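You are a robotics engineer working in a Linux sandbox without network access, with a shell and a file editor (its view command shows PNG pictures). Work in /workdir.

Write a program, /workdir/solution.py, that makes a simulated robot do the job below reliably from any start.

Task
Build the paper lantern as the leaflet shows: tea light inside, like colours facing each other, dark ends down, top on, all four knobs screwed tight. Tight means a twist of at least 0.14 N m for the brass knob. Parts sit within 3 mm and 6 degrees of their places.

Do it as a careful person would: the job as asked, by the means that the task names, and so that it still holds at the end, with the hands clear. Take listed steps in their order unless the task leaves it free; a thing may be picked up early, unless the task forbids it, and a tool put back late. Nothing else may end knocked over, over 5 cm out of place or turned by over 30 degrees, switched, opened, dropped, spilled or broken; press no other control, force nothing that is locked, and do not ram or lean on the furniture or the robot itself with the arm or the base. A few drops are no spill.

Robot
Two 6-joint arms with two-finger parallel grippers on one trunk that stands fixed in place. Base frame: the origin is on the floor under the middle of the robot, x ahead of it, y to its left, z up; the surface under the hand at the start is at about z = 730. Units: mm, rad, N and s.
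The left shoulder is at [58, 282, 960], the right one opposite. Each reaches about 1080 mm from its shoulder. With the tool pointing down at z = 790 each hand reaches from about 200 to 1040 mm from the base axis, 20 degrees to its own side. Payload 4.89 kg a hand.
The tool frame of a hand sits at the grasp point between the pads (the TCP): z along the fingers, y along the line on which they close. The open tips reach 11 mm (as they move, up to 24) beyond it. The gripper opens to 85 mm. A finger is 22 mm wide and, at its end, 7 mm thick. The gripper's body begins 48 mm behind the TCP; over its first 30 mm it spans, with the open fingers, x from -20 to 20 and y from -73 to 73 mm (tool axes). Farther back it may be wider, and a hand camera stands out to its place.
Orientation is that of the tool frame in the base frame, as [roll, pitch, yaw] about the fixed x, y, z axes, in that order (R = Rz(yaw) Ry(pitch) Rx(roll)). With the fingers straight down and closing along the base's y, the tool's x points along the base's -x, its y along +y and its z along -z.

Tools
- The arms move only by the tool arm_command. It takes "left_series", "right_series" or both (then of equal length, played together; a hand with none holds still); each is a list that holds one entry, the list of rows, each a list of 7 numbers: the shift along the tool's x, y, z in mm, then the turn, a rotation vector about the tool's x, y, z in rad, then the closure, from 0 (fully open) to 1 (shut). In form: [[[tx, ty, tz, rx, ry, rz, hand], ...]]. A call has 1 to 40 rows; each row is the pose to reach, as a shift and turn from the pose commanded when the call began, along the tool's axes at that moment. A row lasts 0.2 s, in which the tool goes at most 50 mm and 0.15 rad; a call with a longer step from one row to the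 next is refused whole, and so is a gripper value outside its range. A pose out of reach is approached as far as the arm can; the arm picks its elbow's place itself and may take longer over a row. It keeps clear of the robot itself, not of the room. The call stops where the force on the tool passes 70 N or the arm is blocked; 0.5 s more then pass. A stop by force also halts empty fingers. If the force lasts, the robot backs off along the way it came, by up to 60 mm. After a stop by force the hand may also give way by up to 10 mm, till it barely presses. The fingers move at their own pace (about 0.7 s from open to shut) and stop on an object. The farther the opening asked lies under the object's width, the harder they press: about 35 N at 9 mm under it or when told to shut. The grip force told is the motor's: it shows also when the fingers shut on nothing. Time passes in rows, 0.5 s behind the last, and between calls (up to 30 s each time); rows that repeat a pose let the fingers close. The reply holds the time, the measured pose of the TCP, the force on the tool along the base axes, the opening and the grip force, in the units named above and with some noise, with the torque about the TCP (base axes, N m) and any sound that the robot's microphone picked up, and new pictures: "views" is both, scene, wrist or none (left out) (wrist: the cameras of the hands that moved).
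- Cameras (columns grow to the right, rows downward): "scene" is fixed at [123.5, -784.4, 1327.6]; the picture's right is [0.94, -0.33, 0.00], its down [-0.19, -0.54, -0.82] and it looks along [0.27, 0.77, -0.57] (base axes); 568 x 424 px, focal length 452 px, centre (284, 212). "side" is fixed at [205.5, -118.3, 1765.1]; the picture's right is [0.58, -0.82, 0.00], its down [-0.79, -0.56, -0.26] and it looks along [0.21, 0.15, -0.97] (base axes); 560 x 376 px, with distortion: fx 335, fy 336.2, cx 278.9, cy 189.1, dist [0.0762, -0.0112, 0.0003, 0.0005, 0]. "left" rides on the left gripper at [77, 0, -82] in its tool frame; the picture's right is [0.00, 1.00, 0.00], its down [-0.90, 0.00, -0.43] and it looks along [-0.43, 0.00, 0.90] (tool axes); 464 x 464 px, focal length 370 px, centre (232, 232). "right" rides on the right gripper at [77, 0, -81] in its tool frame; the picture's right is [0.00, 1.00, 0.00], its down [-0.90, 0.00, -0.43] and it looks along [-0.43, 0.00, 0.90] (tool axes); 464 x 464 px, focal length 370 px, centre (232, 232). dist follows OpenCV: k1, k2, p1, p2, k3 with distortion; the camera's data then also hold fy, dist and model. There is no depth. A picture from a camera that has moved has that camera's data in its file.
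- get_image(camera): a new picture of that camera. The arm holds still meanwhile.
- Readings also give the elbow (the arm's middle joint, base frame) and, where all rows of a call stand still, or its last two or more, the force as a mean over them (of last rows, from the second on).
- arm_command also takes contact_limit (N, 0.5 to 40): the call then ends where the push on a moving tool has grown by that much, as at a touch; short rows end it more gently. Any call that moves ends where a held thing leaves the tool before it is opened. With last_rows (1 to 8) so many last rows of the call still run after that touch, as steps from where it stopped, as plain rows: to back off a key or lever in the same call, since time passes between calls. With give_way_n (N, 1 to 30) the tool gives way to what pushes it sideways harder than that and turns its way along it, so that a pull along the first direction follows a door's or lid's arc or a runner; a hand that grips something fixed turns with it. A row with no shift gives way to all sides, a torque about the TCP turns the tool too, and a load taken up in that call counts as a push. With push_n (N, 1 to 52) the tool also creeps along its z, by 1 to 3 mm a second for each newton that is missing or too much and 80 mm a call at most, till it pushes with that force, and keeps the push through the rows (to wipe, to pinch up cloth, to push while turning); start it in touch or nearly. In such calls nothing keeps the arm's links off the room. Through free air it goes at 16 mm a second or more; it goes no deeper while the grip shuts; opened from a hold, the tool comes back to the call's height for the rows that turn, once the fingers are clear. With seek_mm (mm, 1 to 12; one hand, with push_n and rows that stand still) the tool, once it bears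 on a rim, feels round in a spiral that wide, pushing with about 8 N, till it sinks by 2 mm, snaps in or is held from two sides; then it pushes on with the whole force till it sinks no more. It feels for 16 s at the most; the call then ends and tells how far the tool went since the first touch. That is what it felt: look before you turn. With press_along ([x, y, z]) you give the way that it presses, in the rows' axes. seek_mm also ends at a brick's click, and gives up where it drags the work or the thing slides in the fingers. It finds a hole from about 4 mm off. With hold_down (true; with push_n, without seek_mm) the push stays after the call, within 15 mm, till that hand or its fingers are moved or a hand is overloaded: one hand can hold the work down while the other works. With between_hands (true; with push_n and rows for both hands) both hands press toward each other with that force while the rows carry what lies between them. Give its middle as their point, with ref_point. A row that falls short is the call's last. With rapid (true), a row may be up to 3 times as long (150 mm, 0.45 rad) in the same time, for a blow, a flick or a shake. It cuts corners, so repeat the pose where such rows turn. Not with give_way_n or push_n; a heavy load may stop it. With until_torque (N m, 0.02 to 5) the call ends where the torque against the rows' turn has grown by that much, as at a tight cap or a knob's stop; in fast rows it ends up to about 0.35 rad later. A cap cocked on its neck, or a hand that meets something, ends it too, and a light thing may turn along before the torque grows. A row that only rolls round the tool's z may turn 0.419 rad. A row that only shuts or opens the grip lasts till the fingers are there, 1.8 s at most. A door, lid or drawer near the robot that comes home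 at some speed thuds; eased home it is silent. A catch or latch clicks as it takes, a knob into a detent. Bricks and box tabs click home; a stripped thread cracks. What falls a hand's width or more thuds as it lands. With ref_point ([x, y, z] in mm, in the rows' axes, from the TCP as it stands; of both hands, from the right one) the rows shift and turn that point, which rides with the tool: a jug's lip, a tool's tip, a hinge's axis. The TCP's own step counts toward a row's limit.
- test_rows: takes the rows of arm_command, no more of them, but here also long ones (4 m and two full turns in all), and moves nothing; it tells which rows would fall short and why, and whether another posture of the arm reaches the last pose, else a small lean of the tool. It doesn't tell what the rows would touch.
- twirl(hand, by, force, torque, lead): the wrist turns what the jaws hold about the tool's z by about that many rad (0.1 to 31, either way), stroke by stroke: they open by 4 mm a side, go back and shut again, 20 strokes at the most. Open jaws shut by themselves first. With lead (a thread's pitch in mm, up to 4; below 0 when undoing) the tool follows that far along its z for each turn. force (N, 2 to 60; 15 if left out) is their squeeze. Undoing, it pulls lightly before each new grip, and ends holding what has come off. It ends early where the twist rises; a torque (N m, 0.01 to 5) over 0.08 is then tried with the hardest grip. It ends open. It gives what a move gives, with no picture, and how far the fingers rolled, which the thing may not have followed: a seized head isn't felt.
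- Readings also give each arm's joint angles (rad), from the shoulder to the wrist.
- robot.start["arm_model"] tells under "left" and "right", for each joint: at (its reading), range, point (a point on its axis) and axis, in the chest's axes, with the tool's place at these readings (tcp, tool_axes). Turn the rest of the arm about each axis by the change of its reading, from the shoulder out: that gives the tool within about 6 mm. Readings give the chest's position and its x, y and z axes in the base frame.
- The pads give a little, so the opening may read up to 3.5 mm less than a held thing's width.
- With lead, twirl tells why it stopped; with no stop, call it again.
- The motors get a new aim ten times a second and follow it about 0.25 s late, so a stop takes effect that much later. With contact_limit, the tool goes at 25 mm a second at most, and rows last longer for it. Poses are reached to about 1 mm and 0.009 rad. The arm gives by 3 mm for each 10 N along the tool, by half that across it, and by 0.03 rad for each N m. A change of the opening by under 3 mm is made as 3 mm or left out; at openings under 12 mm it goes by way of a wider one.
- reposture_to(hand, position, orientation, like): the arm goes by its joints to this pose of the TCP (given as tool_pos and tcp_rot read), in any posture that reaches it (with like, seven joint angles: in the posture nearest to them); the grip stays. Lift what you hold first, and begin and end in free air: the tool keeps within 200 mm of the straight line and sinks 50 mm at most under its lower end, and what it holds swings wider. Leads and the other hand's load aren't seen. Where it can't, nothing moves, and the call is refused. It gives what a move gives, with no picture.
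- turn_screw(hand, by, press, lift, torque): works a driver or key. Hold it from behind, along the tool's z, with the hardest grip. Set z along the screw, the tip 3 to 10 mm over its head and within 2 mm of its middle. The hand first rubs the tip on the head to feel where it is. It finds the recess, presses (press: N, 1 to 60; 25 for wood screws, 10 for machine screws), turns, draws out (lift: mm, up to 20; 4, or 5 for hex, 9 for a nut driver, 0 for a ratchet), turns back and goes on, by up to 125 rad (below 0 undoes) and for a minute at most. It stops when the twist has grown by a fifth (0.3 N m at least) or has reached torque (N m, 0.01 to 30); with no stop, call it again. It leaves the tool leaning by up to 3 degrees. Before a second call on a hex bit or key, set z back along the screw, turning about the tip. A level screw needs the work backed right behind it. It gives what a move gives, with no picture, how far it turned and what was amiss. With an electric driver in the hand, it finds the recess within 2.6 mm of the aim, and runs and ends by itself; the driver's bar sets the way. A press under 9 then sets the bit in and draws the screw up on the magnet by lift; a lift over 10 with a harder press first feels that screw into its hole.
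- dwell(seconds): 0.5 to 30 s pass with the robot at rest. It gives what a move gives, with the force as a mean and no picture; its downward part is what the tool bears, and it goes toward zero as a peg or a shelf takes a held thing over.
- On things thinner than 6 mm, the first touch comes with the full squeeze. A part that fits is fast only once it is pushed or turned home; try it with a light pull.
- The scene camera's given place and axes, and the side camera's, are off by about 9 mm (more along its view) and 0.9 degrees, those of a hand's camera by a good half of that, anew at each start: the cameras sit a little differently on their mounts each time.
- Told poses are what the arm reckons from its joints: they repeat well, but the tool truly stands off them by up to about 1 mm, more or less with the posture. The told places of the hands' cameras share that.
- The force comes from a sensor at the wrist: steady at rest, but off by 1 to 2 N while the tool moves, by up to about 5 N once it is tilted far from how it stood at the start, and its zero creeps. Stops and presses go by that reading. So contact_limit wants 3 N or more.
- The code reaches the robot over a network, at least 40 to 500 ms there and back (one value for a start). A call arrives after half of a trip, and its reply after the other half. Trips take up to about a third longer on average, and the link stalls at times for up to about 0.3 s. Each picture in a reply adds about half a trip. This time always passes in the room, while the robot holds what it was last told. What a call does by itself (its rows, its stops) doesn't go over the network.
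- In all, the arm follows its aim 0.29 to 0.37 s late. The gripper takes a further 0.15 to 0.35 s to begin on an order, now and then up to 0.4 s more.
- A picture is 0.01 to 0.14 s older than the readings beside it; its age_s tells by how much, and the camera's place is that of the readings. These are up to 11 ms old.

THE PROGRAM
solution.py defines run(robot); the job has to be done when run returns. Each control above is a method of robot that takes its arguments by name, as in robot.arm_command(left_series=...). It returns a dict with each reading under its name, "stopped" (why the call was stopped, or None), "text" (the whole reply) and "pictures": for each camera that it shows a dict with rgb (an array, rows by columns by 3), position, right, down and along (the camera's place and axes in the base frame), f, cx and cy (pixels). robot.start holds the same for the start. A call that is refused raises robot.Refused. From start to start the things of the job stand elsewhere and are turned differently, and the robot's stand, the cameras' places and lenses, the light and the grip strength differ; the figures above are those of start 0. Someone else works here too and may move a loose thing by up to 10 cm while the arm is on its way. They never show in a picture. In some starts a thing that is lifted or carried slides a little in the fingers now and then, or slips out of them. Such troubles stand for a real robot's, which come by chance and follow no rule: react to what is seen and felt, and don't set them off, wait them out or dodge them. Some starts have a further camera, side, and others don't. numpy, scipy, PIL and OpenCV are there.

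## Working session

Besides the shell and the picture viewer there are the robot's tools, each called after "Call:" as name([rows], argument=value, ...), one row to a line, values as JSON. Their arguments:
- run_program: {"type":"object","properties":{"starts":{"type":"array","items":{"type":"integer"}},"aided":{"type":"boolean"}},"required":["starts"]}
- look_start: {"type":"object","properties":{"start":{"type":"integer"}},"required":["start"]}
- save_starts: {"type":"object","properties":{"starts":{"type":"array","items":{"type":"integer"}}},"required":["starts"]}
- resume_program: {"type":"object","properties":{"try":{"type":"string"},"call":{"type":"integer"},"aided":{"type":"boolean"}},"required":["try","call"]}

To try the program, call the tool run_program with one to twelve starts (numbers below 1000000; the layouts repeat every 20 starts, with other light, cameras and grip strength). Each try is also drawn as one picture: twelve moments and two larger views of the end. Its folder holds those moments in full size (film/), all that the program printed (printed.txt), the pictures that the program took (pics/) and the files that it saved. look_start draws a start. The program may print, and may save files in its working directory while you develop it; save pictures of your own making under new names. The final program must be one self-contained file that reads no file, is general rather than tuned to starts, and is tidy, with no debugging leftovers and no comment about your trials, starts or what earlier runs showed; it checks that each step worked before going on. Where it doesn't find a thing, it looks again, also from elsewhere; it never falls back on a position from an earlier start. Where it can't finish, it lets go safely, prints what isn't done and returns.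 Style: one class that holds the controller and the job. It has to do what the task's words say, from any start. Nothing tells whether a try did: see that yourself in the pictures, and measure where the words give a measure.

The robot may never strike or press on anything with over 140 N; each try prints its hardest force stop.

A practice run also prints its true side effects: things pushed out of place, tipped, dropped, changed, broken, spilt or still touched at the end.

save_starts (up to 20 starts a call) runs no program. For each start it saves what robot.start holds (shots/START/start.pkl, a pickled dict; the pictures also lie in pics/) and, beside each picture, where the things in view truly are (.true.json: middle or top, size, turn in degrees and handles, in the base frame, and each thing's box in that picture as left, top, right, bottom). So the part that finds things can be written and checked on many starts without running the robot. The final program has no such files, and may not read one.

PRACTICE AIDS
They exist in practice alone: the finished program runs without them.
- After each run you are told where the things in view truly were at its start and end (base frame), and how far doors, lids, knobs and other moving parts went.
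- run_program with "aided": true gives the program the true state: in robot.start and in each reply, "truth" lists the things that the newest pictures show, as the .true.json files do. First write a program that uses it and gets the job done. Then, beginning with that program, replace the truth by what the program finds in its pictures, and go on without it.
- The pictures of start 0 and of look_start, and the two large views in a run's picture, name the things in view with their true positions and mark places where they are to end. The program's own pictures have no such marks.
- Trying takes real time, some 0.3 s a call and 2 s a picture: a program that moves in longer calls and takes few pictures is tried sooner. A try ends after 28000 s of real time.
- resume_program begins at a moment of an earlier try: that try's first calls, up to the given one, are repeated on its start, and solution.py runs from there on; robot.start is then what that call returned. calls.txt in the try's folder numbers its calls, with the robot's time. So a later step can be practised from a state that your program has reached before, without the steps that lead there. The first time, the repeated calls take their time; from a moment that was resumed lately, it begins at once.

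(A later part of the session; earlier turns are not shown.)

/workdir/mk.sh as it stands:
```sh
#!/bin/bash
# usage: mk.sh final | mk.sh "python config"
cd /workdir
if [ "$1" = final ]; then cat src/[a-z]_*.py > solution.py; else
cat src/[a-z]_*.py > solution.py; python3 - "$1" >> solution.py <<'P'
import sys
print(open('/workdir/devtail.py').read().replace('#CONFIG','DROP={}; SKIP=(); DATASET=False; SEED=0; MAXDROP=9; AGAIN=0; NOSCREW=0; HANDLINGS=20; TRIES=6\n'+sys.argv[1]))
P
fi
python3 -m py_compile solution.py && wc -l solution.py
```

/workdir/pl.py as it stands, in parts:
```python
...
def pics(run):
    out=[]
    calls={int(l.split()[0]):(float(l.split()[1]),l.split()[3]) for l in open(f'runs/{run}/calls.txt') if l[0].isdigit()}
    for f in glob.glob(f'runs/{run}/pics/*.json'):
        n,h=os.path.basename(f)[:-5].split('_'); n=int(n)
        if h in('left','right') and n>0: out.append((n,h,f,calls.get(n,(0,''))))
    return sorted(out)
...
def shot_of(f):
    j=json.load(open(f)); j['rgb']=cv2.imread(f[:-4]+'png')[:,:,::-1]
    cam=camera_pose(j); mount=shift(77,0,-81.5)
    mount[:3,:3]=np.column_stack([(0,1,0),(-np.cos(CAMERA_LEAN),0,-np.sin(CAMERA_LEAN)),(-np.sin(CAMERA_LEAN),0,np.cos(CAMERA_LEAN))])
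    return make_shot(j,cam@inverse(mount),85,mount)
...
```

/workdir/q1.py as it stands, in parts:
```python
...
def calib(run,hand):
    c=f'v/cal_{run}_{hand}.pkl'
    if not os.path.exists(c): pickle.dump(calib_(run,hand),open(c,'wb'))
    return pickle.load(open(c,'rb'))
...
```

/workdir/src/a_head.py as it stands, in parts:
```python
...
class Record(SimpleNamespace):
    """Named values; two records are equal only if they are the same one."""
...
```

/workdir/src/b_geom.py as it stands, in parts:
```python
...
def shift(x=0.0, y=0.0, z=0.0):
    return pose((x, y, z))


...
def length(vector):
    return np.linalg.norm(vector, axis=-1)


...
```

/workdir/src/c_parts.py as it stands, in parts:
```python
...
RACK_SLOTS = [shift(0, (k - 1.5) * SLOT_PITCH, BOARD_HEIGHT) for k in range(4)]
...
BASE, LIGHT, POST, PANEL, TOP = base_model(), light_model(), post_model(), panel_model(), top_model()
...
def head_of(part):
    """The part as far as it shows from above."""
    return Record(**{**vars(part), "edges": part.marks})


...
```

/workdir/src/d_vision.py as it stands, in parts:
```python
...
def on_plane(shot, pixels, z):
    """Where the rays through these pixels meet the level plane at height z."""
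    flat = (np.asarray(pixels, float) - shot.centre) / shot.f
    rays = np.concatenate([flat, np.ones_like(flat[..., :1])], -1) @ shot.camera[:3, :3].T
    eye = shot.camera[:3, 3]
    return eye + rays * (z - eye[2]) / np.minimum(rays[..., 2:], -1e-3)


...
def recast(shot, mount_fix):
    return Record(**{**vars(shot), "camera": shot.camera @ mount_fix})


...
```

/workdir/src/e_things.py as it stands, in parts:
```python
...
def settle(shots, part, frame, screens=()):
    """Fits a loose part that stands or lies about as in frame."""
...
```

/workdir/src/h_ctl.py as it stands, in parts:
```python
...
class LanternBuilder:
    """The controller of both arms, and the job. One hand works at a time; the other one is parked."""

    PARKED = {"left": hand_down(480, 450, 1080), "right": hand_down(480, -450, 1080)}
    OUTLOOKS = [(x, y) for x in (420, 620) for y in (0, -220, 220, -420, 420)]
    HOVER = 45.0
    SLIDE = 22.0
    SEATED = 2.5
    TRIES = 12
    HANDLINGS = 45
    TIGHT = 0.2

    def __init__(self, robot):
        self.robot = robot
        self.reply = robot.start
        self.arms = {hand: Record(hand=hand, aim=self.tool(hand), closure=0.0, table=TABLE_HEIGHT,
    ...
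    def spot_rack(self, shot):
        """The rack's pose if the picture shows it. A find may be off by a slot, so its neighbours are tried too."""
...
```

```bash
cd /workdir && sed -n 1560,2076p solution.py
```

```text
        if not found:
            self.lost = None
            found = self.look_up(step)
        for place in self.outlooks(self.lantern[:3, 3]):
            with suppress(OutOfReach):
                found = found or self.hunt(step, shift(*place), 380)
        if not found:
            raise OutOfReach(f"no {step.part.name} was found")
        return found

    def sight_load(self, shot):
        """Measures how the part sits in the fingers, and how far it has slid down in them."""
        part, frame = self.held.part, shot.tool @ self.held.frame
        if part is PANEL:
            frame = fit([shot], part, frame, [0, 0.3, 0, 0.002, 0, 0.002], 2.5, pivot=part.waist).frame
            slide = panel_offsets(shot, frame)[1]
            frame = frame @ shift(z=-slide * (slide > 2))
        else:
            spread = [0.7, 0.4, 2, 0.005, 0.01 * (part is not LIGHT), 0.005 * (part.period > 0)]
            fits = [fit([shot], part, shift(z=-slide) @ frame, spread, 5.5, pivot=part.waist)
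                    for slide in np.arange(0, part.height / 4 + 10, 2.5)]
            frame = max(fits, key=lambda result: result.support + 0.05 * (result is fits[0])).frame
        self.held.frame = inverse(shot.tool) @ frame

    # --------------------------------------------------------------------------------- picking

    def obstacles(self, place, but=None):
        """Points on all that the hand has to keep clear of near a place. The room beyond the parts isn't known."""
        far = max(self.back - 75, place[0] + 45)
        beyond = [(far + 0.35 * z, y, self.arm.table + z) for y in range(-600, 601, 20) for z in range(0, 280, 20)]
        points = np.vstack([skin([*self.scenery(but), (shift(), STAND)], 6), beyond])
        return points[(points[:, 2] > self.ground(place) + 3) & (length(points[:, :2] - place[:2]) < 450)]

    def plan_grasp(self, thing):
        """The best way to take a part for which the hand has room and reach; None if there is none."""
        part, middle = thing.part, middle_of(thing.part, thing.frame)
        points, ground = self.obstacles(middle, thing), self.ground(middle)
        ways = pinches(thing.frame, ground) if part is PANEL and thing.fallen else grasps(part, thing.frame, ground)

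        def roomy():
            for grasp in sorted(ways, key=lambda grasp: grasp.cost):
                grasp.room = min(self.room(grasp.tool @ shift(z=-z), part.width + spare, points)
                                 for z, spare in ((0, SPARE), (0, 0), (self.HOVER, SPARE)))
                if grasp.room > 0.5:
                    yield grasp

        def drawback(grasp):
            repeats = sum(apart(grasp.tool, tool) < 12 for tool in self.tried_grasps)
            return grasp.cost + 2 * repeats - grasp.room / 12 - min(grasp.room, 6) / 4

        candidates, too_far = roomy(), []
        while batch := sorted(islice(candidates, 40), key=drawback):
            for grasp in batch:
                if sum(grasp.tool[:3, 2] @ way > 0.985 for way in too_far) < 4:
                    if self.can_reach(grasp.tool @ shift(z=-self.HOVER), grasp.tool @ shift(z=4)):
                        return grasp
                    too_far.append(grasp.tool[:3, 2])
        return None

    def close_in(self, thing, shots):
        """Measures a part, hovers over it and measures it again. Gives the way to take it, if there is one."""
        part, screens = thing.part, self.scenery(thing)
        if part is KNOB:
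            shots = self.look_around(middle_of(part, thing.frame), 150, 3, thing)
            thing.frame = knob_pose(shots, middle_of(part, thing.frame), screens)
        grasp = self.plan_grasp(thing)
        if grasp:
            self.arm.closure = 1 - (part.width + SPARE) / FULL_OPENING
            self.travel(grasp.tool @ shift(z=-self.HOVER))
            shot = self.shoot()
            seen = examine([*shots, shot], part, thing.frame, screens)
            if seen.support < 0.4 or support(shot, part, seen.frame, screens) < 0.3:
                self.things.remove(thing)
                raise Trouble(f"the {part.name} is no longer where it was")
            change, thing.frame = seen.frame @ inverse(thing.frame), seen.frame
            grasp.tool, grasp.frame = change @ grasp.tool, change @ grasp.frame
        return grasp

    def close_on(self, part, frame, direct):
        """Closes the fingers on a part, which they centre and square up. Direct: it can be mounted as it is held."""
        self.grip(0)
        if not -min(3.5, part.width / 2) < self.opening() - part.width < 3.5:
            raise Trouble(f"the fingers didn't close on the {part.name}")
        frame = inverse(self.tool()) @ frame
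        x, _, z = apply(frame, (0, 0, part.waist))
        slant = np.arctan2(frame[0, 2], frame[2, 2])
        self.held = Record(part=part, frame=shift(x, 0, z) @ spin(y=slant) @ shift(z=-part.waist), direct=direct)

    def take_hold(self, part, grasp):
        """Comes in along the fingers and closes them."""
        self.drive(grasp.tool @ shift(z=-self.HOVER + 5), step=15)
        self.feel(grasp.tool @ shift(z=2), 5, step=4)
        if length((self.tool() - grasp.tool)[:3, 3]) > 5:
            raise Trouble(f"the fingers met something on the way to the {part.name}")
        self.drive(self.arm.aim @ shift(z=-2))
        self.close_on(part, grasp.frame, grasp.direct)

    def draw_out(self):
        goal = self.arm.aim @ shift(z=-36)
        if not any(self.feel(goal, limit, step=5) for limit in (8, 15)):
            self.release()
            raise Trouble("the part is stuck")

    def release(self):
        """Opens the fingers and withdraws them."""
        if self.held:
            self.let_go()
        self.grip(self.opening() + 12)
        self.drive(self.arm.aim @ shift(z=-self.HOVER), step=10, rest=2)

    def free_places(self):
        """Places on the table, the best first: with room around them, and near the hand."""
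        grid = level_grid(self.lantern[:3, 3], 330, 30, self.arm.table).reshape(-1, 3)
        taken = length(grid[:, None, :2] - skin(self.scenery(), 12)[:, :2]).min(axis=1)
        room = np.min([taken, grid[:, 0] - self.front, self.back - grid[:, 0]], axis=0)
        return grid[np.argsort(0.1 * length(grid - self.arm.aim[:3, 3]) - np.minimum(room, 90))]

    def set_down(self):
        """Lowers the held part onto a free place, where the hand also has room for the next grip. Gives the place."""
        part, frame = self.held.part, self.held.frame
        rest = rest_pose(part, frame)
        for spot in self.free_places()[:60]:
            points = self.obstacles(spot)
            places = [upright(*spot, yaw) for yaw in np.arange(12) * np.pi / 6]
            for place in sorted(places, key=lambda place: strain(place @ rest)):
                tools = [place @ tool for tool in (shift(z=self.SLIDE) @ rest, rest, next_grip(part, frame))]
                if (all(map(within_wrist, tools)) and gap(tools[1] @ frame, part.solids[0][1], points) > 10
                        and all(self.room(tool, part.width + SPARE, points) > 10 for tool in tools)
                        and self.can_reach(*tools)):
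                    self.travel(tools[0])
                    self.feel(shift(z=-12) @ tools[1], 3)
                    return place
        raise Trouble(f"there is no room to put the {part.name} down")

    def shift_grip(self):
        """Stands the held panel on an edge and moves the parted fingers along it, toward the middle of its head."""
        panel, grip = rest_pose(PANEL, self.held.frame) @ self.held.frame, next_grip(PANEL, self.held.frame)
        place = self.set_down()
        self.let_go()
        self.grip(13)
        self.drive(place @ grip, step=4, rest=2)
        self.close_on(PANEL, place @ panel, stands(panel))
        if self.held.direct:
            shot = self.shoot()
            self.held.frame = self.held.frame @ shift(panel_offsets(shot, shot.tool @ self.held.frame)[0])
        self.draw_out()

    def begin_stroke(self, thing, ways, moves):
        """Sets the finger tips down in one of the ways, from which the hand has room and reach for many of the
        moves. Gives the tool's poses for these; none if there is no such way."""
        points = self.obstacles(middle_of(thing.part, thing.frame), thing) - (0, 0, 3)

        def roomy():
            for way in sorted(ways, key=lambda way: way.cost):
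                way.path = list(takewhile(lambda tool: within_wrist(tool) and self.room(tool, way.opening, points) > 2,
                                          moves @ way.tool))
                if len(way.path) >= min(len(moves), 5):
                    yield way

        for way in sorted(islice(roomy(), 80), key=lambda way: way.cost - 4 * len(way.path) / len(moves))[:10]:
            if self.can_reach(shift(z=self.SLIDE) @ way.tool, *way.path):
                self.arm.closure = 1 - way.opening / FULL_OPENING
                self.travel(shift(z=self.SLIDE) @ way.tool)
                self.feel(shift(z=-2.5) @ way.tool, 3, step=1.5)
                if thing.fallen:
                    self.lost = moves[len(way.path) - 1] @ thing.frame
                return list(moves[:len(way.path)] @ self.arm.aim)
        return []

    def slide(self, thing, moves):
        """Presses on a flat thing and drags it by these moves, as far as there is room. Tells whether it could."""
        tools = self.begin_stroke(thing, presses(thing.part, thing.frame, abs(yaw_of(moves[-1]))), moves)
        if tools:
            self.drive(*tools[:1] * 3, *tools, step=5, rest=1, push_n=13, press_along=list(-tools[0][2, :3]))
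            self.arm.aim = self.tool()
            self.drive(shift(z=self.SLIDE) @ self.arm.aim, step=6)
        return bool(tools)

    def shove(self, thing, moves):
        """Pushes a part straight on by these moves, as far as there is room. Tells whether it could."""
        tools = self.begin_stroke(thing, shoves(thing.part, thing.frame, moves[-1][:3, 3], self.arm.table), moves)
        if tools:
            self.feel(shift(z=0.4) @ tools[-1], 5, step=3)
            back = shift(*(-4 * unit(moves[-1][:3, 3]))) @ self.arm.aim
            self.drive(back, shift(z=self.SLIDE) @ back, step=6)
        return bool(tools)

    def lay_flat(self, thing):
        """Pushes a tilted panel off what it rests on. Where it is wedged in, the rack is drawn back a little.
        Tells whether it could."""
        middle, fixed = middle_of(PANEL, thing.frame), self.lantern_solids()
        ways = list(ways_down(thing.frame, skin(fixed, 4), skin(self.scenery(thing)[len(fixed):], 4), self.front))
        for way in ways:
            way.name = (*np.round(middle[:2] / 25), way.number // 2)
        for rack in self.known(RACK):
            away = (rack.frame - self.lantern)[:3, 3]
            if length(middle - rack.frame[:3, 3]) < 170 and length(rack.frame[:3, 3] - self.homes[RACK][:3, 3]) < 30:
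                ways.append(Record(name=rack, moves=straight(away, 45), cost=60))
        for way in sorted(ways, key=lambda way: way.cost + 40 * self.uses[way.name]):
            if self.slide(way.name, way.moves) if way.name in self.things else self.shove(thing, way.moves):
                self.uses[way.name] += 1
                return True
        return False

    def plan_tipping(self, site, run_up, points):
        """The tool poses that tip up a panel at a site and the panel's move, if the hand has room and reach."""
        for side, turn in product((-1, 1), (0, np.pi)):
            tools, move = tipping(site.span, side)
            on_top, behind = shift(run_up - 32, 0, PANEL.width) @ tools[0], shift(run_up) @ tools[0]
            tools = site.foot @ np.array([on_top, behind, *tools]) @ spin(z=turn)
            if (all(within_wrist(tool) and self.room(tool, TIPPING_OPENING, points) > 4 for tool in tools[1::2])
                    and self.can_reach(shift(z=12) @ tools[0], *tools[1::2])):
                return tools, site.foot @ move @ shift(-WALL_GAP) @ inverse(site.foot) @ site.moves[-1]
        return None

    def raise_panel(self, thing):
        """Tips up a flat panel against a wall and takes it, or slides it toward one. Tells whether it could."""
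        walls = [*self.known(RACK), *self.known(HOLDER), loose(BASE, self.lantern)]
        way_to = slide_ways(thing.frame, self.scenery(thing), self.front, self.back)
        sites = [site for site in wall_sites(thing.frame, walls, way_to) if self.uses[site.wall] < 3]
        for site in sorted(sites, key=lambda site: site.cost + 100 * self.uses[site.wall]):
            corners = apply(inverse(site.foot), skin(solids_of(PANEL, thing.frame), 200))
            run_up, askew = corners[:, 0].max() - site.span + 12, abs(yaw_of(site.moves[-1]))
            there = 5 < run_up < 55 and abs(corners[:, 1].mean()) < 10 and askew < 0.4
            plan = self.plan_tipping(site, run_up if there else 20, self.obstacles(site.foot[:3, 3], thing))
            if plan and there:
                self.uses[site.wall] += 1 if askew < 0.15 else 0.4
                self.tip_up(thing, *plan, askew < 0.15)
                return True
            if plan and self.slide(thing, site.moves[:28]):
                return True
        return False

    def tip_up(self, thing, tools, move, square):
        """Feels how high a flat panel lies and pushes it to the wall, over the table's edge if need be. If it lay
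        square to the wall, the hand goes on through the poses and takes the raised edge."""
        self.arm.closure = 1 - TIPPING_OPENING / FULL_OPENING
        self.travel(shift(z=12) @ tools[0])
        self.feel(shift(z=-4) @ tools[0], 3)
        on_top, behind, at_wall, *tools = shift(z=self.tool()[2, 3] - tools[0][2, 3]) @ tools
        self.drive(shift(z=5) @ on_top, shift(z=7) @ behind, step=6)
        self.feel(behind, 3)
        while not self.feel(at_wall, 12, step=3) and length((self.tool() - at_wall)[:2, 3]) > 9:
            if self.tool()[2, 3] > on_top[2, 3]:
                raise Trouble("the way to the wall is blocked")
            at_wall = shift(z=0.8) @ at_wall
            self.drive(shift(z=0.8) @ self.arm.aim)
        if square:
            self.things.remove(thing)
            self.drive(*tools, step=7, rest=2)
            self.close_on(PANEL, move @ thing.frame, False)
            self.draw_out()
        else:
            self.drive(shift(z=3) @ behind, step=6)

    def take(self, step):
        """Takes a step's part in any way, or slides it to where it can be taken."""
        thing, shots = self.locate(step)
        if self.slots.pop(thing.slot, None):
            self.lost = thing.frame
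        grasp, middle = self.close_in(thing, shots), middle_of(thing.part, thing.frame)
        self.lost, thing.fallen = thing.frame, True
        if grasp:
            self.things.remove(thing)
            self.tried_grasps.append(grasp.tool)
            self.take_hold(thing.part, grasp)
            self.draw_out()
            return
        if thing.part is PANEL:
            flat = middle[2] < self.arm.table + 3.6
            moved = not stands(thing.frame) and (self.raise_panel(thing) if flat else self.lay_flat(thing))
        else:
            ways = ways_out(thing.part, thing.frame, self.obstacles(middle, thing))
            moved = any(self.shove(thing, moves) for moves in ways[:8] if apply(moves[-1], middle)[0] > self.front + 30)
        if not moved:
            raise OutOfReach(f"there is no way to take the {thing.part.name}")

    def fetch(self, step):
        """Gets a step's part into the hand along its axis, by way of the table where need be."""
        while not (self.held and self.held.direct):
            step.handlings += 1
            if step.handlings > self.HANDLINGS:
                raise Trouble(f"the {step.part.name} couldn't be stood up")
            if not self.held:
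                self.take(step)
            elif step.part is PANEL:
                self.shift_grip()
            else:
                self.set_down()
                self.release()

    # --------------------------------------------------------------------------------- mounting

    def tool_for(self, frame):
        return frame @ inverse(self.held.frame)

    def height_over(self, seat):
        return (self.tool() @ self.held.frame)[2, 3] - seat[2, 3]

    def seat_of(self, step):
        """A step's seat, turned among its like turns so that the camera is near the robot's side."""
        seat = self.lantern @ step.seat
        return seat @ spin(z=wrap(yaw_of(seat) + 0.3, step.part.period or np.pi / 2) - 0.3 - yaw_of(seat))

    def line_up(self, step):
        """Brings the part over its seat and measures both. Gives the picture."""
        for _ in range(3):
            seat = self.seat_of(step)
            outward = -np.sign(apply(inverse(seat), self.lantern[:3, 3])[1])
            self.travel(self.tool_for(seat @ shift(*np.multiply(step.part.peek, (1, outward, 1)))))
            shot = self.shoot()
            self.sight_load(shot)
            if self.sight_lantern(shot):
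                return shot
            self.find_lantern()
        raise Trouble("the seat isn't in view")

    def lower(self, frame, depth, limit):
        """Lowers the part to depth below a pose or to a touch, which comes early if it has slid in the
        fingers. Gives its height over the pose."""
        above = self.tool_for(shift(z=self.SLIDE) @ frame)
        self.drive(above, step=15, rest=1)
        error = above @ inverse(self.tool())
        if length((apply(error, frame[:3, 3]) - frame[:3, 3])[:2]) > 0.7:
            self.drive(shift(z=3) @ error @ self.arm.aim, error @ self.arm.aim, step=1.5, rest=1, contact_limit=3)
        self.feel(shift(z=-self.SLIDE - depth) @ self.arm.aim, limit)
        return self.height_over(frame)

    def enter_rods(self, step, radius):
        """Lowers a part onto the tips of its rods, feeling around within radius. Gives the seat if it went on."""
        for x, y in [(0, 0), *circle(radius, 0, count=6)[:6 * (radius > 0), :2]]:
            seat = self.seat_of(step) @ shift(x, y)
            if self.lower(at_height(seat, self.arm.table + ROD_HEIGHT), 8, 5) < -3:
                return seat
            self.drive(shift(z=8) @ self.arm.aim, step=3)
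        return None

    def groove_mouth(self, step, shot):
        """The middle between the heads of the two grooves that take a panel, each post as it really stands."""
        seat, grooves = self.seat_of(step), []
        for x in (50, -50):
            post = seat @ shift(x, 0, SOCKET_FLOOR - BASE_HEIGHT)
            screens = [solid for solid in self.lantern_solids() if length((solid[0] - post)[:3, 3]) > 5]
            screens += self.load(shot.tool)
            post = fit([shot], POST, post, [0.7, 0.7, 0.5, 0.003, 0.003, 0.05], 3.5, screens).frame
            grooves.append(apply(post, (-np.sign(x) * 7.4, 0, POST_HEIGHT)))
        across = grooves[0] - grooves[1]
        return upright(*np.mean(grooves, axis=0)[:2], self.arm.table + WALL_HEIGHT, np.arctan2(across[1], across[0]))

    def enter_grooves(self, step, shot):
        """Lowers a panel into its grooves, one corner first, so that each corner can be felt in by itself."""
        mouth, best, lowest = self.groove_mouth(step, shot), np.zeros(3), np.inf

        def panel(offsets, z):
            first, second, along = offsets
            return mouth @ upright(along, (first + second) / 2, z, (first - second) / PANEL_SPANS[1])

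        for nudge in [np.zeros(3), *(size * way for size in (0.6, -0.6, 1.2, -1.2) for way in np.diag((1, 1, 2.5)))]:
            height = self.lower(panel(best + nudge, 0) @ spin(y=0.045), 6, 3)
            if height < -4.5:
                ends = apply(inverse(mouth) @ self.tool() @ self.held.frame, [(44, 0, 0), (-44, 0, 0)])
                offsets = (*ends[:, 1], best[2] + nudge[2])
                self.feel(self.tool_for(panel(offsets, -10)), 5)
                return panel(offsets, BASE_HEIGHT - WALL_HEIGHT)
            if height < lowest - 2:
                best, lowest = best + nudge, height
            self.drive(shift(z=11) @ self.arm.aim, step=3)
        return None

    def slide_home(self, seat):
        """Slides the held part down until it bears on something, and lets go."""
        for limit in (5, 7):
            if self.height_over(seat) > self.SLIDE + 2:
                self.feel(self.tool_for(shift(z=self.SLIDE) @ seat), limit, step=4)
        for limit in (4, 7):
            if self.height_over(seat) > self.SEATED:
                self.feel(at_height(self.arm.aim, self.tool_for(seat)[2, 3] - 5), limit)
        self.release()

    def screw_tight(self):
        """Turns a knob until the twist rises, and once more to see that it stays. If it has slid in the
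        fingers, they take it deeper after the first turn."""
        slid = self.held.frame[2, 3] - KNOB.grip
        self.let_go()
        for turn in (6.5, *[31] * 8):
            self.reply = self.robot.twirl(hand=self.arm.hand, by=turn, lead=THREAD_PITCH, torque=self.TIGHT)
            self.arm.aim = self.tool()
            if "rose to the torque" in (self.reply["stopped"] or "") and abs(self.reply["fingers rolled"]) < 1:
                return self.release()
            if slid > 1.5:
                self.feel(self.arm.aim @ shift(z=slid), 4)
                slid = 0
        raise Trouble("the knob doesn't come tight")

    def enter(self, step):
        """Brings the held part to where it only has to go straight down. Gives its seat."""
        for radius in (0, 1.2, 2.2):
            shot = self.line_up(step)
            if step.part is LIGHT:
                seat = self.seat_of(step)
                self.lower(seat, -8, 4)
            else:
                seat = self.enter_grooves(step, shot) if step.part is PANEL else self.enter_rods(step, radius)
            if seat is not None:
                return seat
        self.held.direct = False
        raise Trouble(f"the {step.part.name} doesn't go in")

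    def sight_seat(self, step):
        """How high the step's part stands over its seat; None if it isn't there."""
        part, seat = step.part, self.seat_of(step)
        head, yaw = apply(seat, (0, 0, part.height)), yaw_of(seat)
        self.arm.closure = 0.0
        height = max(head[2] - self.arm.table, ROD_HEIGHT) + 140
        shots = [self.look(head, height, turn, 0) for turn in (yaw, yaw - np.sign(yaw) * 1.3)]
        self.sight_lantern(shots[0])
        spread, screens = [0.6, 0.6, 2, 0, 0, 0.1 * (part.period > 0)], self.lantern_solids()
        starts = [*(shift(y=y) for y in (0, -1, 1)), *(shift(z=z) for z in np.arange(4, min(part.height, 60), 4))]
        fits = [fit(shots, head_of(part), self.seat_of(step) @ start, spread, 3.5, screens) for start in starts]
        heights = np.array([result.frame[2, 3] for result in fits]) - seat[2, 3]
        scores = np.array([result.support for result in fits]) + 0.07 * (np.abs(heights) < self.SEATED)
        return heights[scores.argmax()] if scores.max() > 0.62 else None

    def resume(self, step, height):
        """Takes hold of a part that stands high over its seat."""
        frame = shift(z=height) @ self.seat_of(step)
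        tool = frame @ shift(z=step.part.grip) @ spin(y=np.pi)
        self.arm.closure = 1 - (step.part.width + SPARE) / FULL_OPENING
        self.travel(tool @ shift(z=-self.HOVER))
        self.take_hold(step.part, Record(frame=frame, tool=tool, direct=True))

    # ---------------------------------------------------------------------------------- the job

    def back_off(self):
        """Lifts the hand straight out of the work; an empty hand opens first."""
        height = self.crossing_height(self.arm.aim, self.arm.aim)
        if self.arm.aim[2, 3] < height:
            if not self.held:
                self.grip(min(self.opening() + 12, FULL_OPENING))
            self.drive(at_height(self.arm.aim, height), step=6)

    def persist(self, action, *arguments):
        for remaining in reversed(range(self.TRIES)):
            try:
                return action(*arguments)
            except Trouble as trouble:
                print(f"{trouble}; {'trying again' if remaining else 'giving up'}")
                with suppress(Trouble):
                    self.back_off()
                if not remaining:
                    raise

    def carry_out(self, step):
        """One try at a step. A part that an earlier try left over its seat is taken up there."""
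        self.use(step.hand)
        height = self.sight_seat(step) if step.begun and not self.held else None
        if height is None:
            try:
                self.fetch(step)
            except OutOfReach:
                step.hand = HANDS[1 - HANDS.index(step.hand)]
                raise
            step.begun = True
            seat = self.enter(step)
        elif height > self.SEATED or step.part is KNOB:
            self.resume(step, height)
            seat = self.seat_of(step)
        if self.held:
            self.screw_tight() if step.part is KNOB else self.slide_home(seat)
            height = self.sight_seat(step)
        if height is None or height > self.SEATED:
            raise Trouble(f"the {step.part.name} isn't down on its seat")
        self.lost, self.tried_grasps = None, []
        self.built.append((step.part, step.seat))

    def put_back(self, part):
        """Slides the rack or the holder back if it was shoved aside for a fallen part."""
        self.use("left" if part is RACK else "right")
        self.things = [thing for thing in self.things if thing.part in (RACK, HOLDER)]
        for thing, _ in product(self.known(part), range(3)):
            self.refresh(self.look_around(thing.frame[:3, 3], 380, 2))
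            way = (self.homes[part] - thing.frame)[:3, 3]
            turn = wrap(yaw_of(self.homes[part]) - yaw_of(thing.frame), np.pi)
            if length(way) < 30 and abs(turn) < 0.3:
                return
            self.slide(thing, np.array([shift(*(thing.frame[:3, 3] + share * way)) @ spin(z=share * turn)
                                        @ shift(*-thing.frame[:3, 3]) for share in np.linspace(0, 1, 12)]))
        print(f"The {part.name} couldn't be put back.")

    def build(self):
        steps = leaflet()
        try:
            self.use("left")
            for action in (self.calibrate, self.read_rack, self.note_bounds):
                self.persist(action)
            self.use("right")
            for action in (self.calibrate, self.take_stock):
                self.persist(action)
            while steps:
                self.persist(self.carry_out, steps[0])
                steps.pop(0)
            print("The lantern is built.")
            for part in self.homes:
                with suppress(Trouble):
                    self.put_back(part)
        except Trouble:
            print("Not done:", ", ".join(step.part.name for step in steps))
            if self.held:
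                with suppress(Trouble):
                    self.set_down()
                    self.release()
        with suppress(Trouble):
            self.park()


def run(robot):
    LanternBuilder(robot).build()
```

```bash
cd /workdir && cat q1.py; cat q3.py; cat q6.py; cat dev.py; ls runs/047_start104 | head
```

```text
from pl import *
def calib(run,hand):
    c=f'v/cal_{run}_{hand}.pkl'
    if not os.path.exists(c): pickle.dump(calib_(run,hand),open(c,'wb'))
    return pickle.load(open(c,'rb'))
def calib_(run,hand):
    P=[p for p in pics(run) if p[1]==hand][:7]
    S=[shot_of(p[2]) for p in P]
    rough=find_base(S[0],on_plane(S[0],S[0].centre,730),280)
    fr=[find_base(s,rough[:3,3],35,yaw_of(rough),0.08) for s in S[1:]]
    fix,base,sup=solve_mount(S[1:],fr); return fix,base,sup
def groups(run,a,b,fix):
    out=[];cur=[]
    for n,h,f,c in pics(run):
        if not a<=n<=b: continue
        s=recast(shot_of(f),fix); s.n=n; s.t=c[0]; d=length(on_plane(s,s.centre,741)-s.camera[:3,3])
        if d<260: cur.append(s)
        else:
            if len(cur)>=3: out.append(cur)
            cur=[]
    if len(cur)>=3: out.append(cur)
    return out
if __name__=='__main__':
    run=sys.argv[1]; a,b=int(sys.argv[2]),int(sys.argv[3])
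    fix,base,sup=calib(run,'right'); print(base[:3,3],np.round(sup,2),fix[:3,3],turn_of(fix))
    ims=[]
    for g in groups(run,a,b,fix)[:int(sys.argv[4])]:
        m=on_plane(g[0],g[0].centre,base[2,3]+10.5)
        f=knob_pose(g[:3],m,())
        e=examine(g,KNOB,f) if len(g)>3 else None
        tilt=np.degrees(np.arccos(f[2,2]))
        print(g[0].n,g[0].t,middle_of(KNOB,f).round(1),f'tilt {tilt:.0f} az {np.degrees(np.arctan2(f[1,2],f[0,2])):.0f}','grasp z',g[-1].tool[:3,2].round(2),f'yaw {hand_yaw(g[-1].tool):.2f}', 'axis.toolz',round(f[:3,2]@g[-1].tool[:3,2],2),'axis.tooly',round(f[:3,2]@g[-1].tool[:3,1],2), e and round(e.support,2))
        for s in g[:4]:
            c=project(s,middle_of(KNOB,f)); im=cv2.resize(cv2.getRectSubPix(s.rgb[:,:,::-1].copy(),(80,80),tuple(map(float,c))),None,fx=2,fy=2,interpolation=cv2.INTER_CUBIC).clip(0,255).astype(np.uint8)
            p=(project(s,apply(f,[(0,0,0),(0,0,21.5)]))-c)*2+79.5
            cv2.circle(im,tuple(int(v) for v in p[0]),3,(0,0,255),-1); cv2.circle(im,tuple(int(v) for v in p[1]),3,(0,255,0),-1)
            cv2.putText(im,str(s.n),(2,12),0,0.45,(255,255,255)); ims.append(im)
        while len(ims)%4: ims.append(ims[0]*0)
    sheet(ims,8)
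from q1 import *
run='047_start104'
fix,base,sup=calib(run,'left'); T=base[2,3]
P={p[0]:p for p in pics(run)}
exec("".join(open(f).read() for f in sorted(glob.glob("/workdir/src/[h-z]_*.py"))), G)
B=G['LanternBuilder']; b=B.__new__(B)
b.arm=Record(hand='left',table=T); b.things=[]; b.lantern=base; b.built=[(BASE,shift())]; b.slot_colours={}
S=lambda n: recast(shot_of(P[n][2]),fix)
print(np.degrees(yaw_of(b.spot_rack(S(29)))))
s=S(33); rack=b.spot_rack(s); print(np.degrees(yaw_of(rack)))
tints=np.array([panel_tint(s, rack @ slot, solids_of(FULL_RACK, rack)) for slot in RACK_SLOTS]); print(tints)
b.slot_colours = dict(enumerate(np.where(tints > np.median(tints), "orange", "pink")))
for n in (33,224,227,256,284):
    seen=b.note(S(n),PANEL); r=b.known(RACK)[0].frame
    print(n,round(np.degrees(yaw_of(r))),[(t.frame[0,3].round(),str(t.colour)) for t in seen],[round(float(settle([S(n)],head_of(PANEL),r@sl).support),2) for sl in RACK_SLOTS])
b.things=[]
for n in (29,33,33,224):
    r=b.spot_rack(S(n)); print(n); print(r, [ (r@sl)[0,3].round() for sl in RACK_SLOTS], np.degrees(yaw_of(r)))
from dev import *
import pickle
s=pickle.load(open('shots/0/start.pkl','rb'))
for h,side in (('right',-1),('left',1)):
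    f,b=wrist_solid(tool_of(s,h),side); print(h,apply(f,[(100,0,0),(100,127*side,0)])-(0,0,960), s['arm_model'][h]['point'][5],s['arm_model'][h]['point'][4])
for part in (KNOB,POST):
  for lean in (0,0.79,-0.79,1.57,-1.57,2.36):
    held=inverse(setback(part,30))@spin(y=np.pi-lean)@shift(z=-part.waist)
    r=rest_pose(part,held); g=next_grip(part,held); print(part.name,lean,'axis',(r@held)[:3,2].round(2),'rest z',r[:3,2].round(2),'next',g[:3,3].round(),g[:3,2].round(2),round(hand_yaw(g),2),round(hand_yaw(r),2))
import pickle, glob, cv2, numpy as np, sys, time
from scipy.spatial.transform import Rotation
def load_src(*names):
    g={}
    exec('\n'.join(open(f).read() for f in sorted(glob.glob('/workdir/src/[a-g]_*.py'))), g)
    return g
G=load_src(); globals().update({k:v for k,v in G.items() if not k.startswith('__')})
np.set_printoptions(precision=3, suppress=True, linewidth=170)
def tool_of(r,h):
    T=np.eye(4); T[:3,:3]=Rotation.from_euler('xyz',r[h+'_tcp_rot']).as_matrix(); T[:3,3]=r[h+'_tool_pos']; return T
def old_shot(path,h='right',fix=np.eye(4)):
    r,pic=pickle.load(open(path,'rb'))
    return make_shot(pic,tool_of(r,h),r[h+'_grip_width'],fix)
def draw(shot, items, sc=2, crop=None):
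    im=cv2.resize(np.clip(shot.rgb,0,255).astype(np.uint8)[:,:,::-1],None,fx=sc,fy=sc,interpolation=cv2.INTER_CUBIC)
    allp=[]
    for it in items:
        part,frame=it[:2]; screens=it[2] if len(it)>2 else ()
        m=match_edges(shot,part,frame,1.5,screens)
        if not len(m.weight): continue
        px=project(shot,apply(frame,m.points)); allp.append(px)
        for p,w,o in zip(px,m.weight,m.offset):
            cv2.circle(im,tuple(int(v) for v in ((p+0.5)*sc-0.5)*16),12,(0,255,0) if w>0.3 and abs(o)<0.9 else (0,0,255),-1,cv2.LINE_AA,4)
    if crop and allp:
        c=(np.vstack(allp).min(0)+np.vstack(allp).max(0))/2*sc
        im=cv2.getRectSubPix(im,(crop,crop),tuple(map(float,np.round(c)+0.5)))
    return im
def sheet(ims,cols,path='/workdir/v/a.png'):
    H=max(i.shape[0] for i in ims);W=max(i.shape[1] for i in ims)
    ims=[cv2.copyMakeBorder(i,0,H-i.shape[0],0,W-i.shape[1],0) for i in ims]
    while len(ims)%cols: ims.append(ims[0]*0)
    cv2.imwrite(path,np.vstack([np.hstack(ims[i:i+cols]) for i in range(0,len(ims),cols)]))
def ortho(shot,frame,half,res):
    g=np.arange(-half,half,res)+res/2
    P=np.stack([*np.meshgrid(g,-g),np.zeros((len(g),len(g)))],-1)
    return cv2.remap(shot.rgb,project(shot,apply(frame,P)).astype(np.float32),None,cv2.INTER_CUBIC).clip(0,255).astype(np.uint8)[:,:,::-1].copy()
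def load_shot(f):
    k=pickle.load(open(f,'rb'))
    mount=k['mount'] if 'mount' in k else inverse(k['tool'])@camera_pose(k['pic'])@k['fix']
    s=make_shot(k['pic'],k['tool'],k['opening'],mount); s.meta=k; s.name=f; return s
def load_run(d): return [load_shot(f) for f in sorted(glob.glob(d+'/s[0-9]*.pkl'))]
def builder_from(shot):
    """An offline controller in the state that a dev shot recorded."""
    exec("".join(open(f).read() for f in sorted(glob.glob("/workdir/src/[h-z]_*.py"))), G)
    B=G['LanternBuilder']; b=B.__new__(B); k=shot.meta
    P={p.name:p for p in (BASE,LIGHT,POST,PANEL,TOP,KNOB,HOLDER,RACK)}
    b.arm=Record(hand=k['hand'],aim=k['tool'],closure=0,table=k['table'],mount=k['mount'])
    b.lantern=k['lantern']; b.built=[(P[n],f) for n,f in k['built']]
    b.things=[loose(P[n],f,c) for n,f,c in k['things']]; b.held=None; b.lost=k.get('lost')
    b.can_reach=lambda *goal: True; b.front,b.back=k.get('bounds',(250,900)); b.uses=Counter(); b.tried_grasps=[]; b.homes={t.part:t.frame for t in b.things}; b.slots=k.get('slots',{})
    return b
calls.txt
film
film.png
pics
printed.txt
solution.py
```

```bash
cd /workdir && cat > q7.py <<'EOF'
from q1 import *
run=sys.argv[1]
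fix,base,sup=calib(run,'left'); T=base[2,3]
exec("".join(open(f).read() for f in sorted(glob.glob("/workdir/src/[h-z]_*.py"))), G)
B=G['LanternBuilder']; b=B.__new__(B)
b.arm=Record(hand='left',table=T); b.things=[]; b.lantern=base; b.built=[(BASE,shift())]; b.slots=dict.fromkeys(range(4))
P=[p for p in pics(run) if p[1]=='left'][7:]
_fit=G['fit']; log=[]
def f(*a,**k):
    r=_fit(*a,**k)
    if len(a)>4 and a[4]==5.5 and len(a[3])==6 and a[3][0]==3 and a[3][2]==0.3: log.append((r.count/len(a[1].marks),r.support,r.frame))
    return r
out=[]; ref=None; N=0
for n,h,file,c in P:
    s=recast(shot_of(file),fix)
    mid=on_plane(s,s.centre,T+100)
    if s.camera[2,3]-T<320 or mid[1]-base[1,3]<110: continue
    N+=1
    if N>int(sys.argv[2]): break
    if ref is not None and N>2:
        sups=[settle([s],head_of(PANEL),ref@sl).support for sl in RACK_SLOTS]
        b.slots={k:'x' for k in range(4) if sups[k]>0.45}
    log.clear(); G['fit']=f; r=b.spot_rack(s); G['fit']=_fit
    best=max(log,key=lambda l:l[0]) if log else (0,0,None)
    second=max([l for l in log if length((l[2]-best[2])[:3,3])>15],key=lambda l:l[0],default=(0,0))
    d='' if r is None or ref is None else f' d{length((r-ref)[:3,3]):.0f}'
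    out.append(f"{n}[{''.join(map(str,b.slots))}] {best[0]:.2f}/{best[1]:.2f} (2nd {second[0]:.2f}/{second[1]:.2f}){' NONE' if r is None else d}")
    if r is not None: ref=r
print(run[-3:],' | '.join(out))
EOF
export OMP_NUM_THREADS=1
(for s in 100 101 102 103 104; do python q7.py 047_start$s 12; done > v/o1.txt 2>&1 &
for s in 105 106 107 108 109; do python q7.py 047_start$s 12; done > v/o2.txt 2>&1; wait); cat v/o1.txt v/o2.txt
```

```text
100 29[0123] 1.22/0.96 (2nd 0.77/0.66) | 33[0123] 1.08/0.96 (2nd 0.80/0.70) d1 | 235[0123] 1.11/0.96 (2nd 0.77/0.75) d0 | 266[0123] 0.97/0.84 (2nd 0.76/0.66) d0 | 295[23] 1.13/0.97 (2nd 0.55/0.50) d1 | 323[3] 0.97/0.96 (2nd 0.64/0.63) d0 | 778[12] 0.66/0.62 (2nd 0.47/0.47) NONE | 781[] 0.74/0.99 (2nd 0.38/0.53) d0
101 30[0123] 1.11/0.90 (2nd 0.75/0.64) | 34[0123] 1.02/0.92 (2nd 0.78/0.69) d0 | 228[0123] 1.06/0.93 (2nd 0.74/0.65) d0 | 258[013] 1.03/0.95 (2nd 0.49/0.45) d0 | 287[03] 1.03/0.98 (2nd 0.44/0.50) d0 | 316[3] 0.95/0.97 (2nd 0.61/0.60) d1
102 30[0123] 1.10/0.88 (2nd 0.74/0.60) | 34[0123] 1.02/0.92 (2nd 0.75/0.65) d0 | 227[0123] 1.02/0.90 (2nd 0.69/0.61) d0 | 256[013] 0.99/0.89 (2nd 0.50/0.45) d0 | 284[03] 0.98/0.97 (2nd 0.42/0.48) d0 | 313[3] 1.00/0.98 (2nd 0.41/0.41) d0
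103 32[0123] 1.15/0.93 (2nd 0.77/0.65) | 36[0123] 1.03/0.92 (2nd 0.79/0.69) d0 | 230[0123] 1.02/0.88 (2nd 0.71/0.61) d0 | 258[013] 0.92/0.85 (2nd 0.46/0.42) d0 | 293[01] 1.06/0.96 (2nd 0.53/0.49) d0 | 321[013] 0.68/0.63 (2nd 0.40/0.36) NONE | 331[13] 0.91/0.82 (2nd 0.56/0.51) d0 | 341[1] 0.89/0.86 (2nd 0.53/0.51) d0 | 344[1] 0.72/0.82 (2nd 0.35/0.48) d0 | 607[1] 0.80/0.79 (2nd 0.58/0.58) d0 | 610[] 0.75/1.00 (2nd 0.58/0.69) d0
104 29[0123] 1.06/0.90 (2nd 0.74/0.64) | 33[0123] 1.00/0.89 (2nd 0.76/0.67) d0 | 224[0123] 1.11/0.96 (2nd 0.76/0.65) d0 | 227[0123] 1.02/0.88 (2nd 0.77/0.67) d0 | 256[023] 0.99/0.90 (2nd 0.48/0.44) d0 | 284[03] 0.94/0.90 (2nd 0.51/0.59) d0 | 322[0] 0.97/0.96 (2nd 0.73/0.66) d0 | 325[0] 0.96/0.95 (2nd 0.50/0.50) d0 | 598[12] 0.76/0.72 (2nd 0.51/0.52) d0 | 601[] 0.74/0.98 (2nd 0.37/0.50) d0
105 32[0123] 0.98/0.79 (2nd 0.72/0.61) | 35[0123] 0.96/0.86 (2nd 0.73/0.64) d1 | 227[0123] 1.02/0.88 (2nd 0.70/0.61) d0 | 255[013] 0.96/0.86 (2nd 0.46/0.42) d1 | 284[01] 1.03/0.94 (2nd 0.53/0.49) d0 | 312[01] 0.90/0.76 (2nd 0.54/0.49) d0
106 31[0123] 1.16/0.95 (2nd 0.78/0.67) | 34[0123] 1.03/0.92 (2nd 0.82/0.72) d0 | 227[0123] 1.06/0.91 (2nd 0.75/0.64) d1 | 257[013] 0.97/0.88 (2nd 0.49/0.44) d1 | 290[01] 1.04/0.97 (2nd 0.59/0.54) d0 | 317[01] 0.93/0.79 (2nd 0.58/0.53) d0 | 699[] 0.72/0.96 (2nd 0.59/0.78) d1 | 702[2] 0.76/0.75 (2nd 0.35/0.35) d0
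107 30[0123] 1.07/0.88 (2nd 0.75/0.64) | 34[0123] 1.00/0.90 (2nd 0.76/0.67) d1 | 229[0123] 1.12/0.96 (2nd 0.76/0.66) d0 | 257[0123] 0.97/0.84 (2nd 0.77/0.66) d0 | 286[23] 1.12/0.96 (2nd 0.55/0.50) d0 | 315[3] 1.01/0.99 (2nd 0.56/0.55) d1
108 31[0123] 1.02/0.80 (2nd 0.69/0.59) | 34[0123] 0.97/0.87 (2nd 0.76/0.66) d0 | 259[0123] 0.98/0.85 (2nd 0.72/0.62) d1 | 287[013] 0.91/0.83 (2nd 0.45/0.47) d0 | 309[01] 0.73/0.74 (2nd 0.41/0.41) d1 | 343[01] 0.67/0.69 (2nd 0.36/0.36) d0 | 375[01] 0.68/0.71 (2nd 0.39/0.39) d0 | 406[01] 0.69/0.71 (2nd 0.39/0.39) d0 | 578[0123] 0.74/0.58 (2nd 0.49/0.42) NONE | 584[1] 0.66/0.75 (2nd 0.44/0.43) d1 | 596[01] 0.83/0.81 (2nd 0.47/0.49) d0 | 599[1] 0.62/0.82 (2nd 0.35/0.67) d1
109 30[0123] 1.21/0.98 (2nd 0.80/0.68) | 33[0123] 1.09/0.97 (2nd 0.78/0.68) d1 | 223[0123] 1.10/0.97 (2nd 0.76/0.76) d1 | 251[0123] 0.99/0.85 (2nd 0.78/0.67) d1 | 280[23] 1.12/0.97 (2nd 0.55/0.52) d0 | 308[3] 0.99/0.99 (2nd 0.57/0.56) d0
```

```bash
cd /workdir && export OMP_NUM_THREADS=1
(for s in 100 101 102 103 104; do python q5.py 047_start$s; done > v/o1.txt 2>&1 &
for s in 105 106 107 108 109; do python q5.py 047_start$s; done > v/o2.txt 2>&1; wait); cat v/o1.txt v/o2.txt
```

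```text
100 tea 0.95/0.5[0.96/0.6] | pos 0.97/0.6[0.97/0.6] | pos 0.95/0.1[0.95/0.2] | pos 0.95/0.6[0.95/0.7] | pos 0.94/0.6[0.95/0.5] | pan 0.99/1.2[1.00/1.2] | pan 1.00/1.8[1.00/2.0] | pan 0.94/0.6[0.94/0.6] | pan 1.00/1.9[1.00/2.1] | top 0.80/1.3[0.82/1.2] | kno 0.77/0.1[0.79/0.2] | kno 0.81/0.2[0.82/0.2] | kno 0.75/0.4[0.78/0.5] | kno 0.76/-0.0[0.80/-0.1]
101 tea 0.93/0.8[0.94/0.7] | pos 0.95/-0.3[0.96/-0.2] | pos 0.95/0.2[0.95/0.1] | pos 0.96/-0.4[0.96/-0.4] | pos 0.97/0.0[0.98/0.1] | pan 0.87/-0.2[0.87/-0.2] | pan 1.00/0.3[1.00/0.4] | pan 1.00/-0.2[1.00/-0.1] | pan 1.00/0.4[1.00/0.4] | top 0.82/0.6[0.82/0.6] | kno 0.81/-0.5[0.82/-0.8] | kno 0.77/-0.2[0.77/-0.3] | kno 0.82/-0.8[0.82/-0.8] | kno 0.78/-0.6[0.78/-0.4]
102 tea 0.96/0.4[0.97/0.6] | pos 0.97/-0.1[0.97/0.0] | pos 0.96/0.6[0.96/0.7] | pos 0.95/0.4[0.97/0.5] | pos 0.96/0.5[0.96/0.5] | pan 1.00/0.0[1.00/0.0] | pan 1.00/0.6[1.00/0.6] | pan 1.00/0.4[1.00/0.4] | pan 1.00/0.2[1.00/0.3] | top 0.82/0.4[0.82/0.4] | kno 0.80/-0.0[0.81/0.0] | kno 0.82/0.2[0.83/0.1] | kno 0.81/0.2[0.82/0.4] | kno 0.80/-0.1[0.82/-0.1]
103 tea 0.93/0.7[0.95/1.0] | pos 0.96/0.8[0.96/0.8] | pos 0.95/-0.1[0.96/-0.1] | pos 0.95/0.5[0.95/0.5] | pos 0.95/0.5[0.95/0.6] | pan 1.00/-0.2[1.00/-0.1] | pan 1.00/-0.2[1.00/-0.1] | pan 1.00/0.3[1.00/0.4] | pan 1.00/-0.7[1.00/-0.7] | top 0.77/-0.0[0.78/-0.0] | kno 0.73/0.1[0.73/0.1] | kno 0.80/0.1[0.80/0.1] | kno 0.76/0.4[0.77/0.4] | kno 0.81/0.4[0.81/0.3]
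104 tea 0.93/1.4[0.94/1.5] | pos 0.97/0.6[0.98/0.5] | pos 0.96/0.5[0.96/0.5] | pos 0.97/0.6[0.98/0.7] | pos 0.95/1.4[0.95/1.4] | pan 1.00/0.9[1.00/1.0] | pan 0.99/-0.0[0.99/0.1] | pan 0.98/0.2[0.98/0.3] | pan 1.00/0.2[1.00/0.3] | top 0.72/0.2[0.72/0.2] | kno 0.82/0.8[0.82/0.8] | kno 0.81/0.5[0.81/0.5] | kno 0.79/0.7[0.79/0.9] | kno 0.79/0.5[0.79/0.5]
105 tea 0.91/0.4[0.91/0.7] | pos 0.98/0.0[0.98/0.0] | pos 0.95/0.3[0.96/0.2] | pos 0.98/0.5[0.98/0.6] | pos 0.98/0.1[0.98/0.1] | pan 0.99/0.6[1.00/0.4] | pan 1.00/-0.5[1.00/-0.6] | pan 1.00/-0.1[1.00/-0.0] | pan 0.90/4.5[1.00/-0.3] | top 0.69/0.2[0.69/0.2] | kno 0.03/0.7[0.06/6.2]!363 | kno 0.03/0.0[0.07/20.9]!366 | kno 0.85/-0.6[0.87/-0.6] | kno 0.75/-0.1[0.77/-0.0] | kno 0.76/-0.3[0.78/-0.4]
106 tea 0.97/1.3[0.97/1.5] | pos 0.98/0.3[0.98/0.4] | pos 0.97/0.5[0.97/0.5] | pos 0.94/0.2[0.96/0.1] | pos 0.94/0.3[0.95/0.5] | pan 0.76/-3.9[1.00/0.7] | pan 0.76/-3.4[1.00/1.3] | pan 1.00/0.8[1.00/0.8] | pan 1.00/1.1[1.00/1.2] | top 0.81/0.5[0.81/0.5] | kno 0.74/0.2[0.76/0.0] | kno 0.79/0.4[0.81/0.5] | kno 0.76/-0.2[0.78/-0.4] | kno 0.78/-0.1[0.82/0.2]
107 tea 0.90/1.0[0.90/1.2] | pos 0.96/-0.1[0.98/-0.2] | pos 0.93/-0.2[0.97/-0.3] | pos 0.97/-0.2[0.97/-0.2] | pos 0.96/-0.1[0.96/0.1] | pan 0.99/0.5[0.99/0.6] | pan 0.99/1.0[0.99/1.0] | pan 0.98/0.8[0.98/0.9] | pan 1.00/0.7[1.00/0.7] | top 0.70/0.7[0.70/0.7] | kno 0.77/-0.5[0.79/-0.5] | kno 0.72/-0.8[0.74/-0.6] | kno 0.75/-0.8[0.78/-0.8] | kno 0.71/-0.2[0.76/-0.4]
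108 tea 0.96/0.6[0.96/0.7] | pos 0.97/0.1[0.97/0.1] | pos 0.94/0.1[0.94/0.3] | pos 0.13/0.7[0.28/16.9]!180 | pos 0.96/-0.1[0.98/-0.0] | pos 0.94/0.1[0.95/0.2] | pan 1.00/0.9[1.00/1.0] | pan 0.37/1.4[0.42/3.2]!300 | pan 0.35/1.6[0.43/40.3]!334 | pan 0.34/0.2[0.39/1.0]!365 | pan 0.34/-0.0[0.43/39.5]!397 | pan 0.12/-0.3[0.28/32.4]!544 | pan 0.20/-0.3[0.25/29.7]!547 | pan 0.20/-0.3[0.28/32.2]!550 | pan 0.12/0.0[0.31/31.7]!553 | pan 0.12/0.1[0.25/30.1]!565 | pan 0.10/-0.7[0.27/44.5]!867 | pan 0.29/2.0[0.57/48.0]!893 | pan 0.04/-0.3[0.20/30.8]!930 | pan 0.01/-0.2[0.39/32.4]!975 | pan 0.07/0.4[0.54/13.0]!1019 | pan 0.10/-0.2[0.29/55.0]!1061 | pan 0.13/-0.5[0.41/11.8]!1189
109 tea 0.87/1.3[0.88/1.2] | pos 0.93/-0.3[0.94/-0.3] | pos 0.95/0.3[0.95/0.4] | pos 0.93/0.3[0.95/0.3] | pos 0.95/-0.2[0.95/-0.2] | pan 0.76/-3.4[1.00/1.5] | pan 1.00/1.0[1.00/1.1] | pan 1.00/0.9[1.00/1.0] | pan 1.00/0.6[1.00/0.6] | top 0.80/0.8[0.80/0.8] | kno 0.66/-0.0[0.66/0.0] | kno 0.77/-0.2[0.78/-0.1] | kno 0.66/-0.2[0.72/0.3] | kno 0.73/-0.2[0.77/0.0]
```

```bash
cd /workdir && sed -i 's/^    SEATED = 2.5/    SEATED = 3.0/' src/h_ctl.py && ./mk.sh final && python lint.py; grep -n "SEATED =" solution.py; cp solution.py final_v2.py; mkdir -p old8 && cp src/*.py old8/
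```

```text
2076 solution.py
unused globals []
Record unused methods []
Trouble unused methods []
OutOfReach unused methods []
LanternBuilder unused methods ['__init__']
unused record fields []
stored never read []
drive UNDEFINED ['rest', 'step']
1194:    SEATED = 3.0
```

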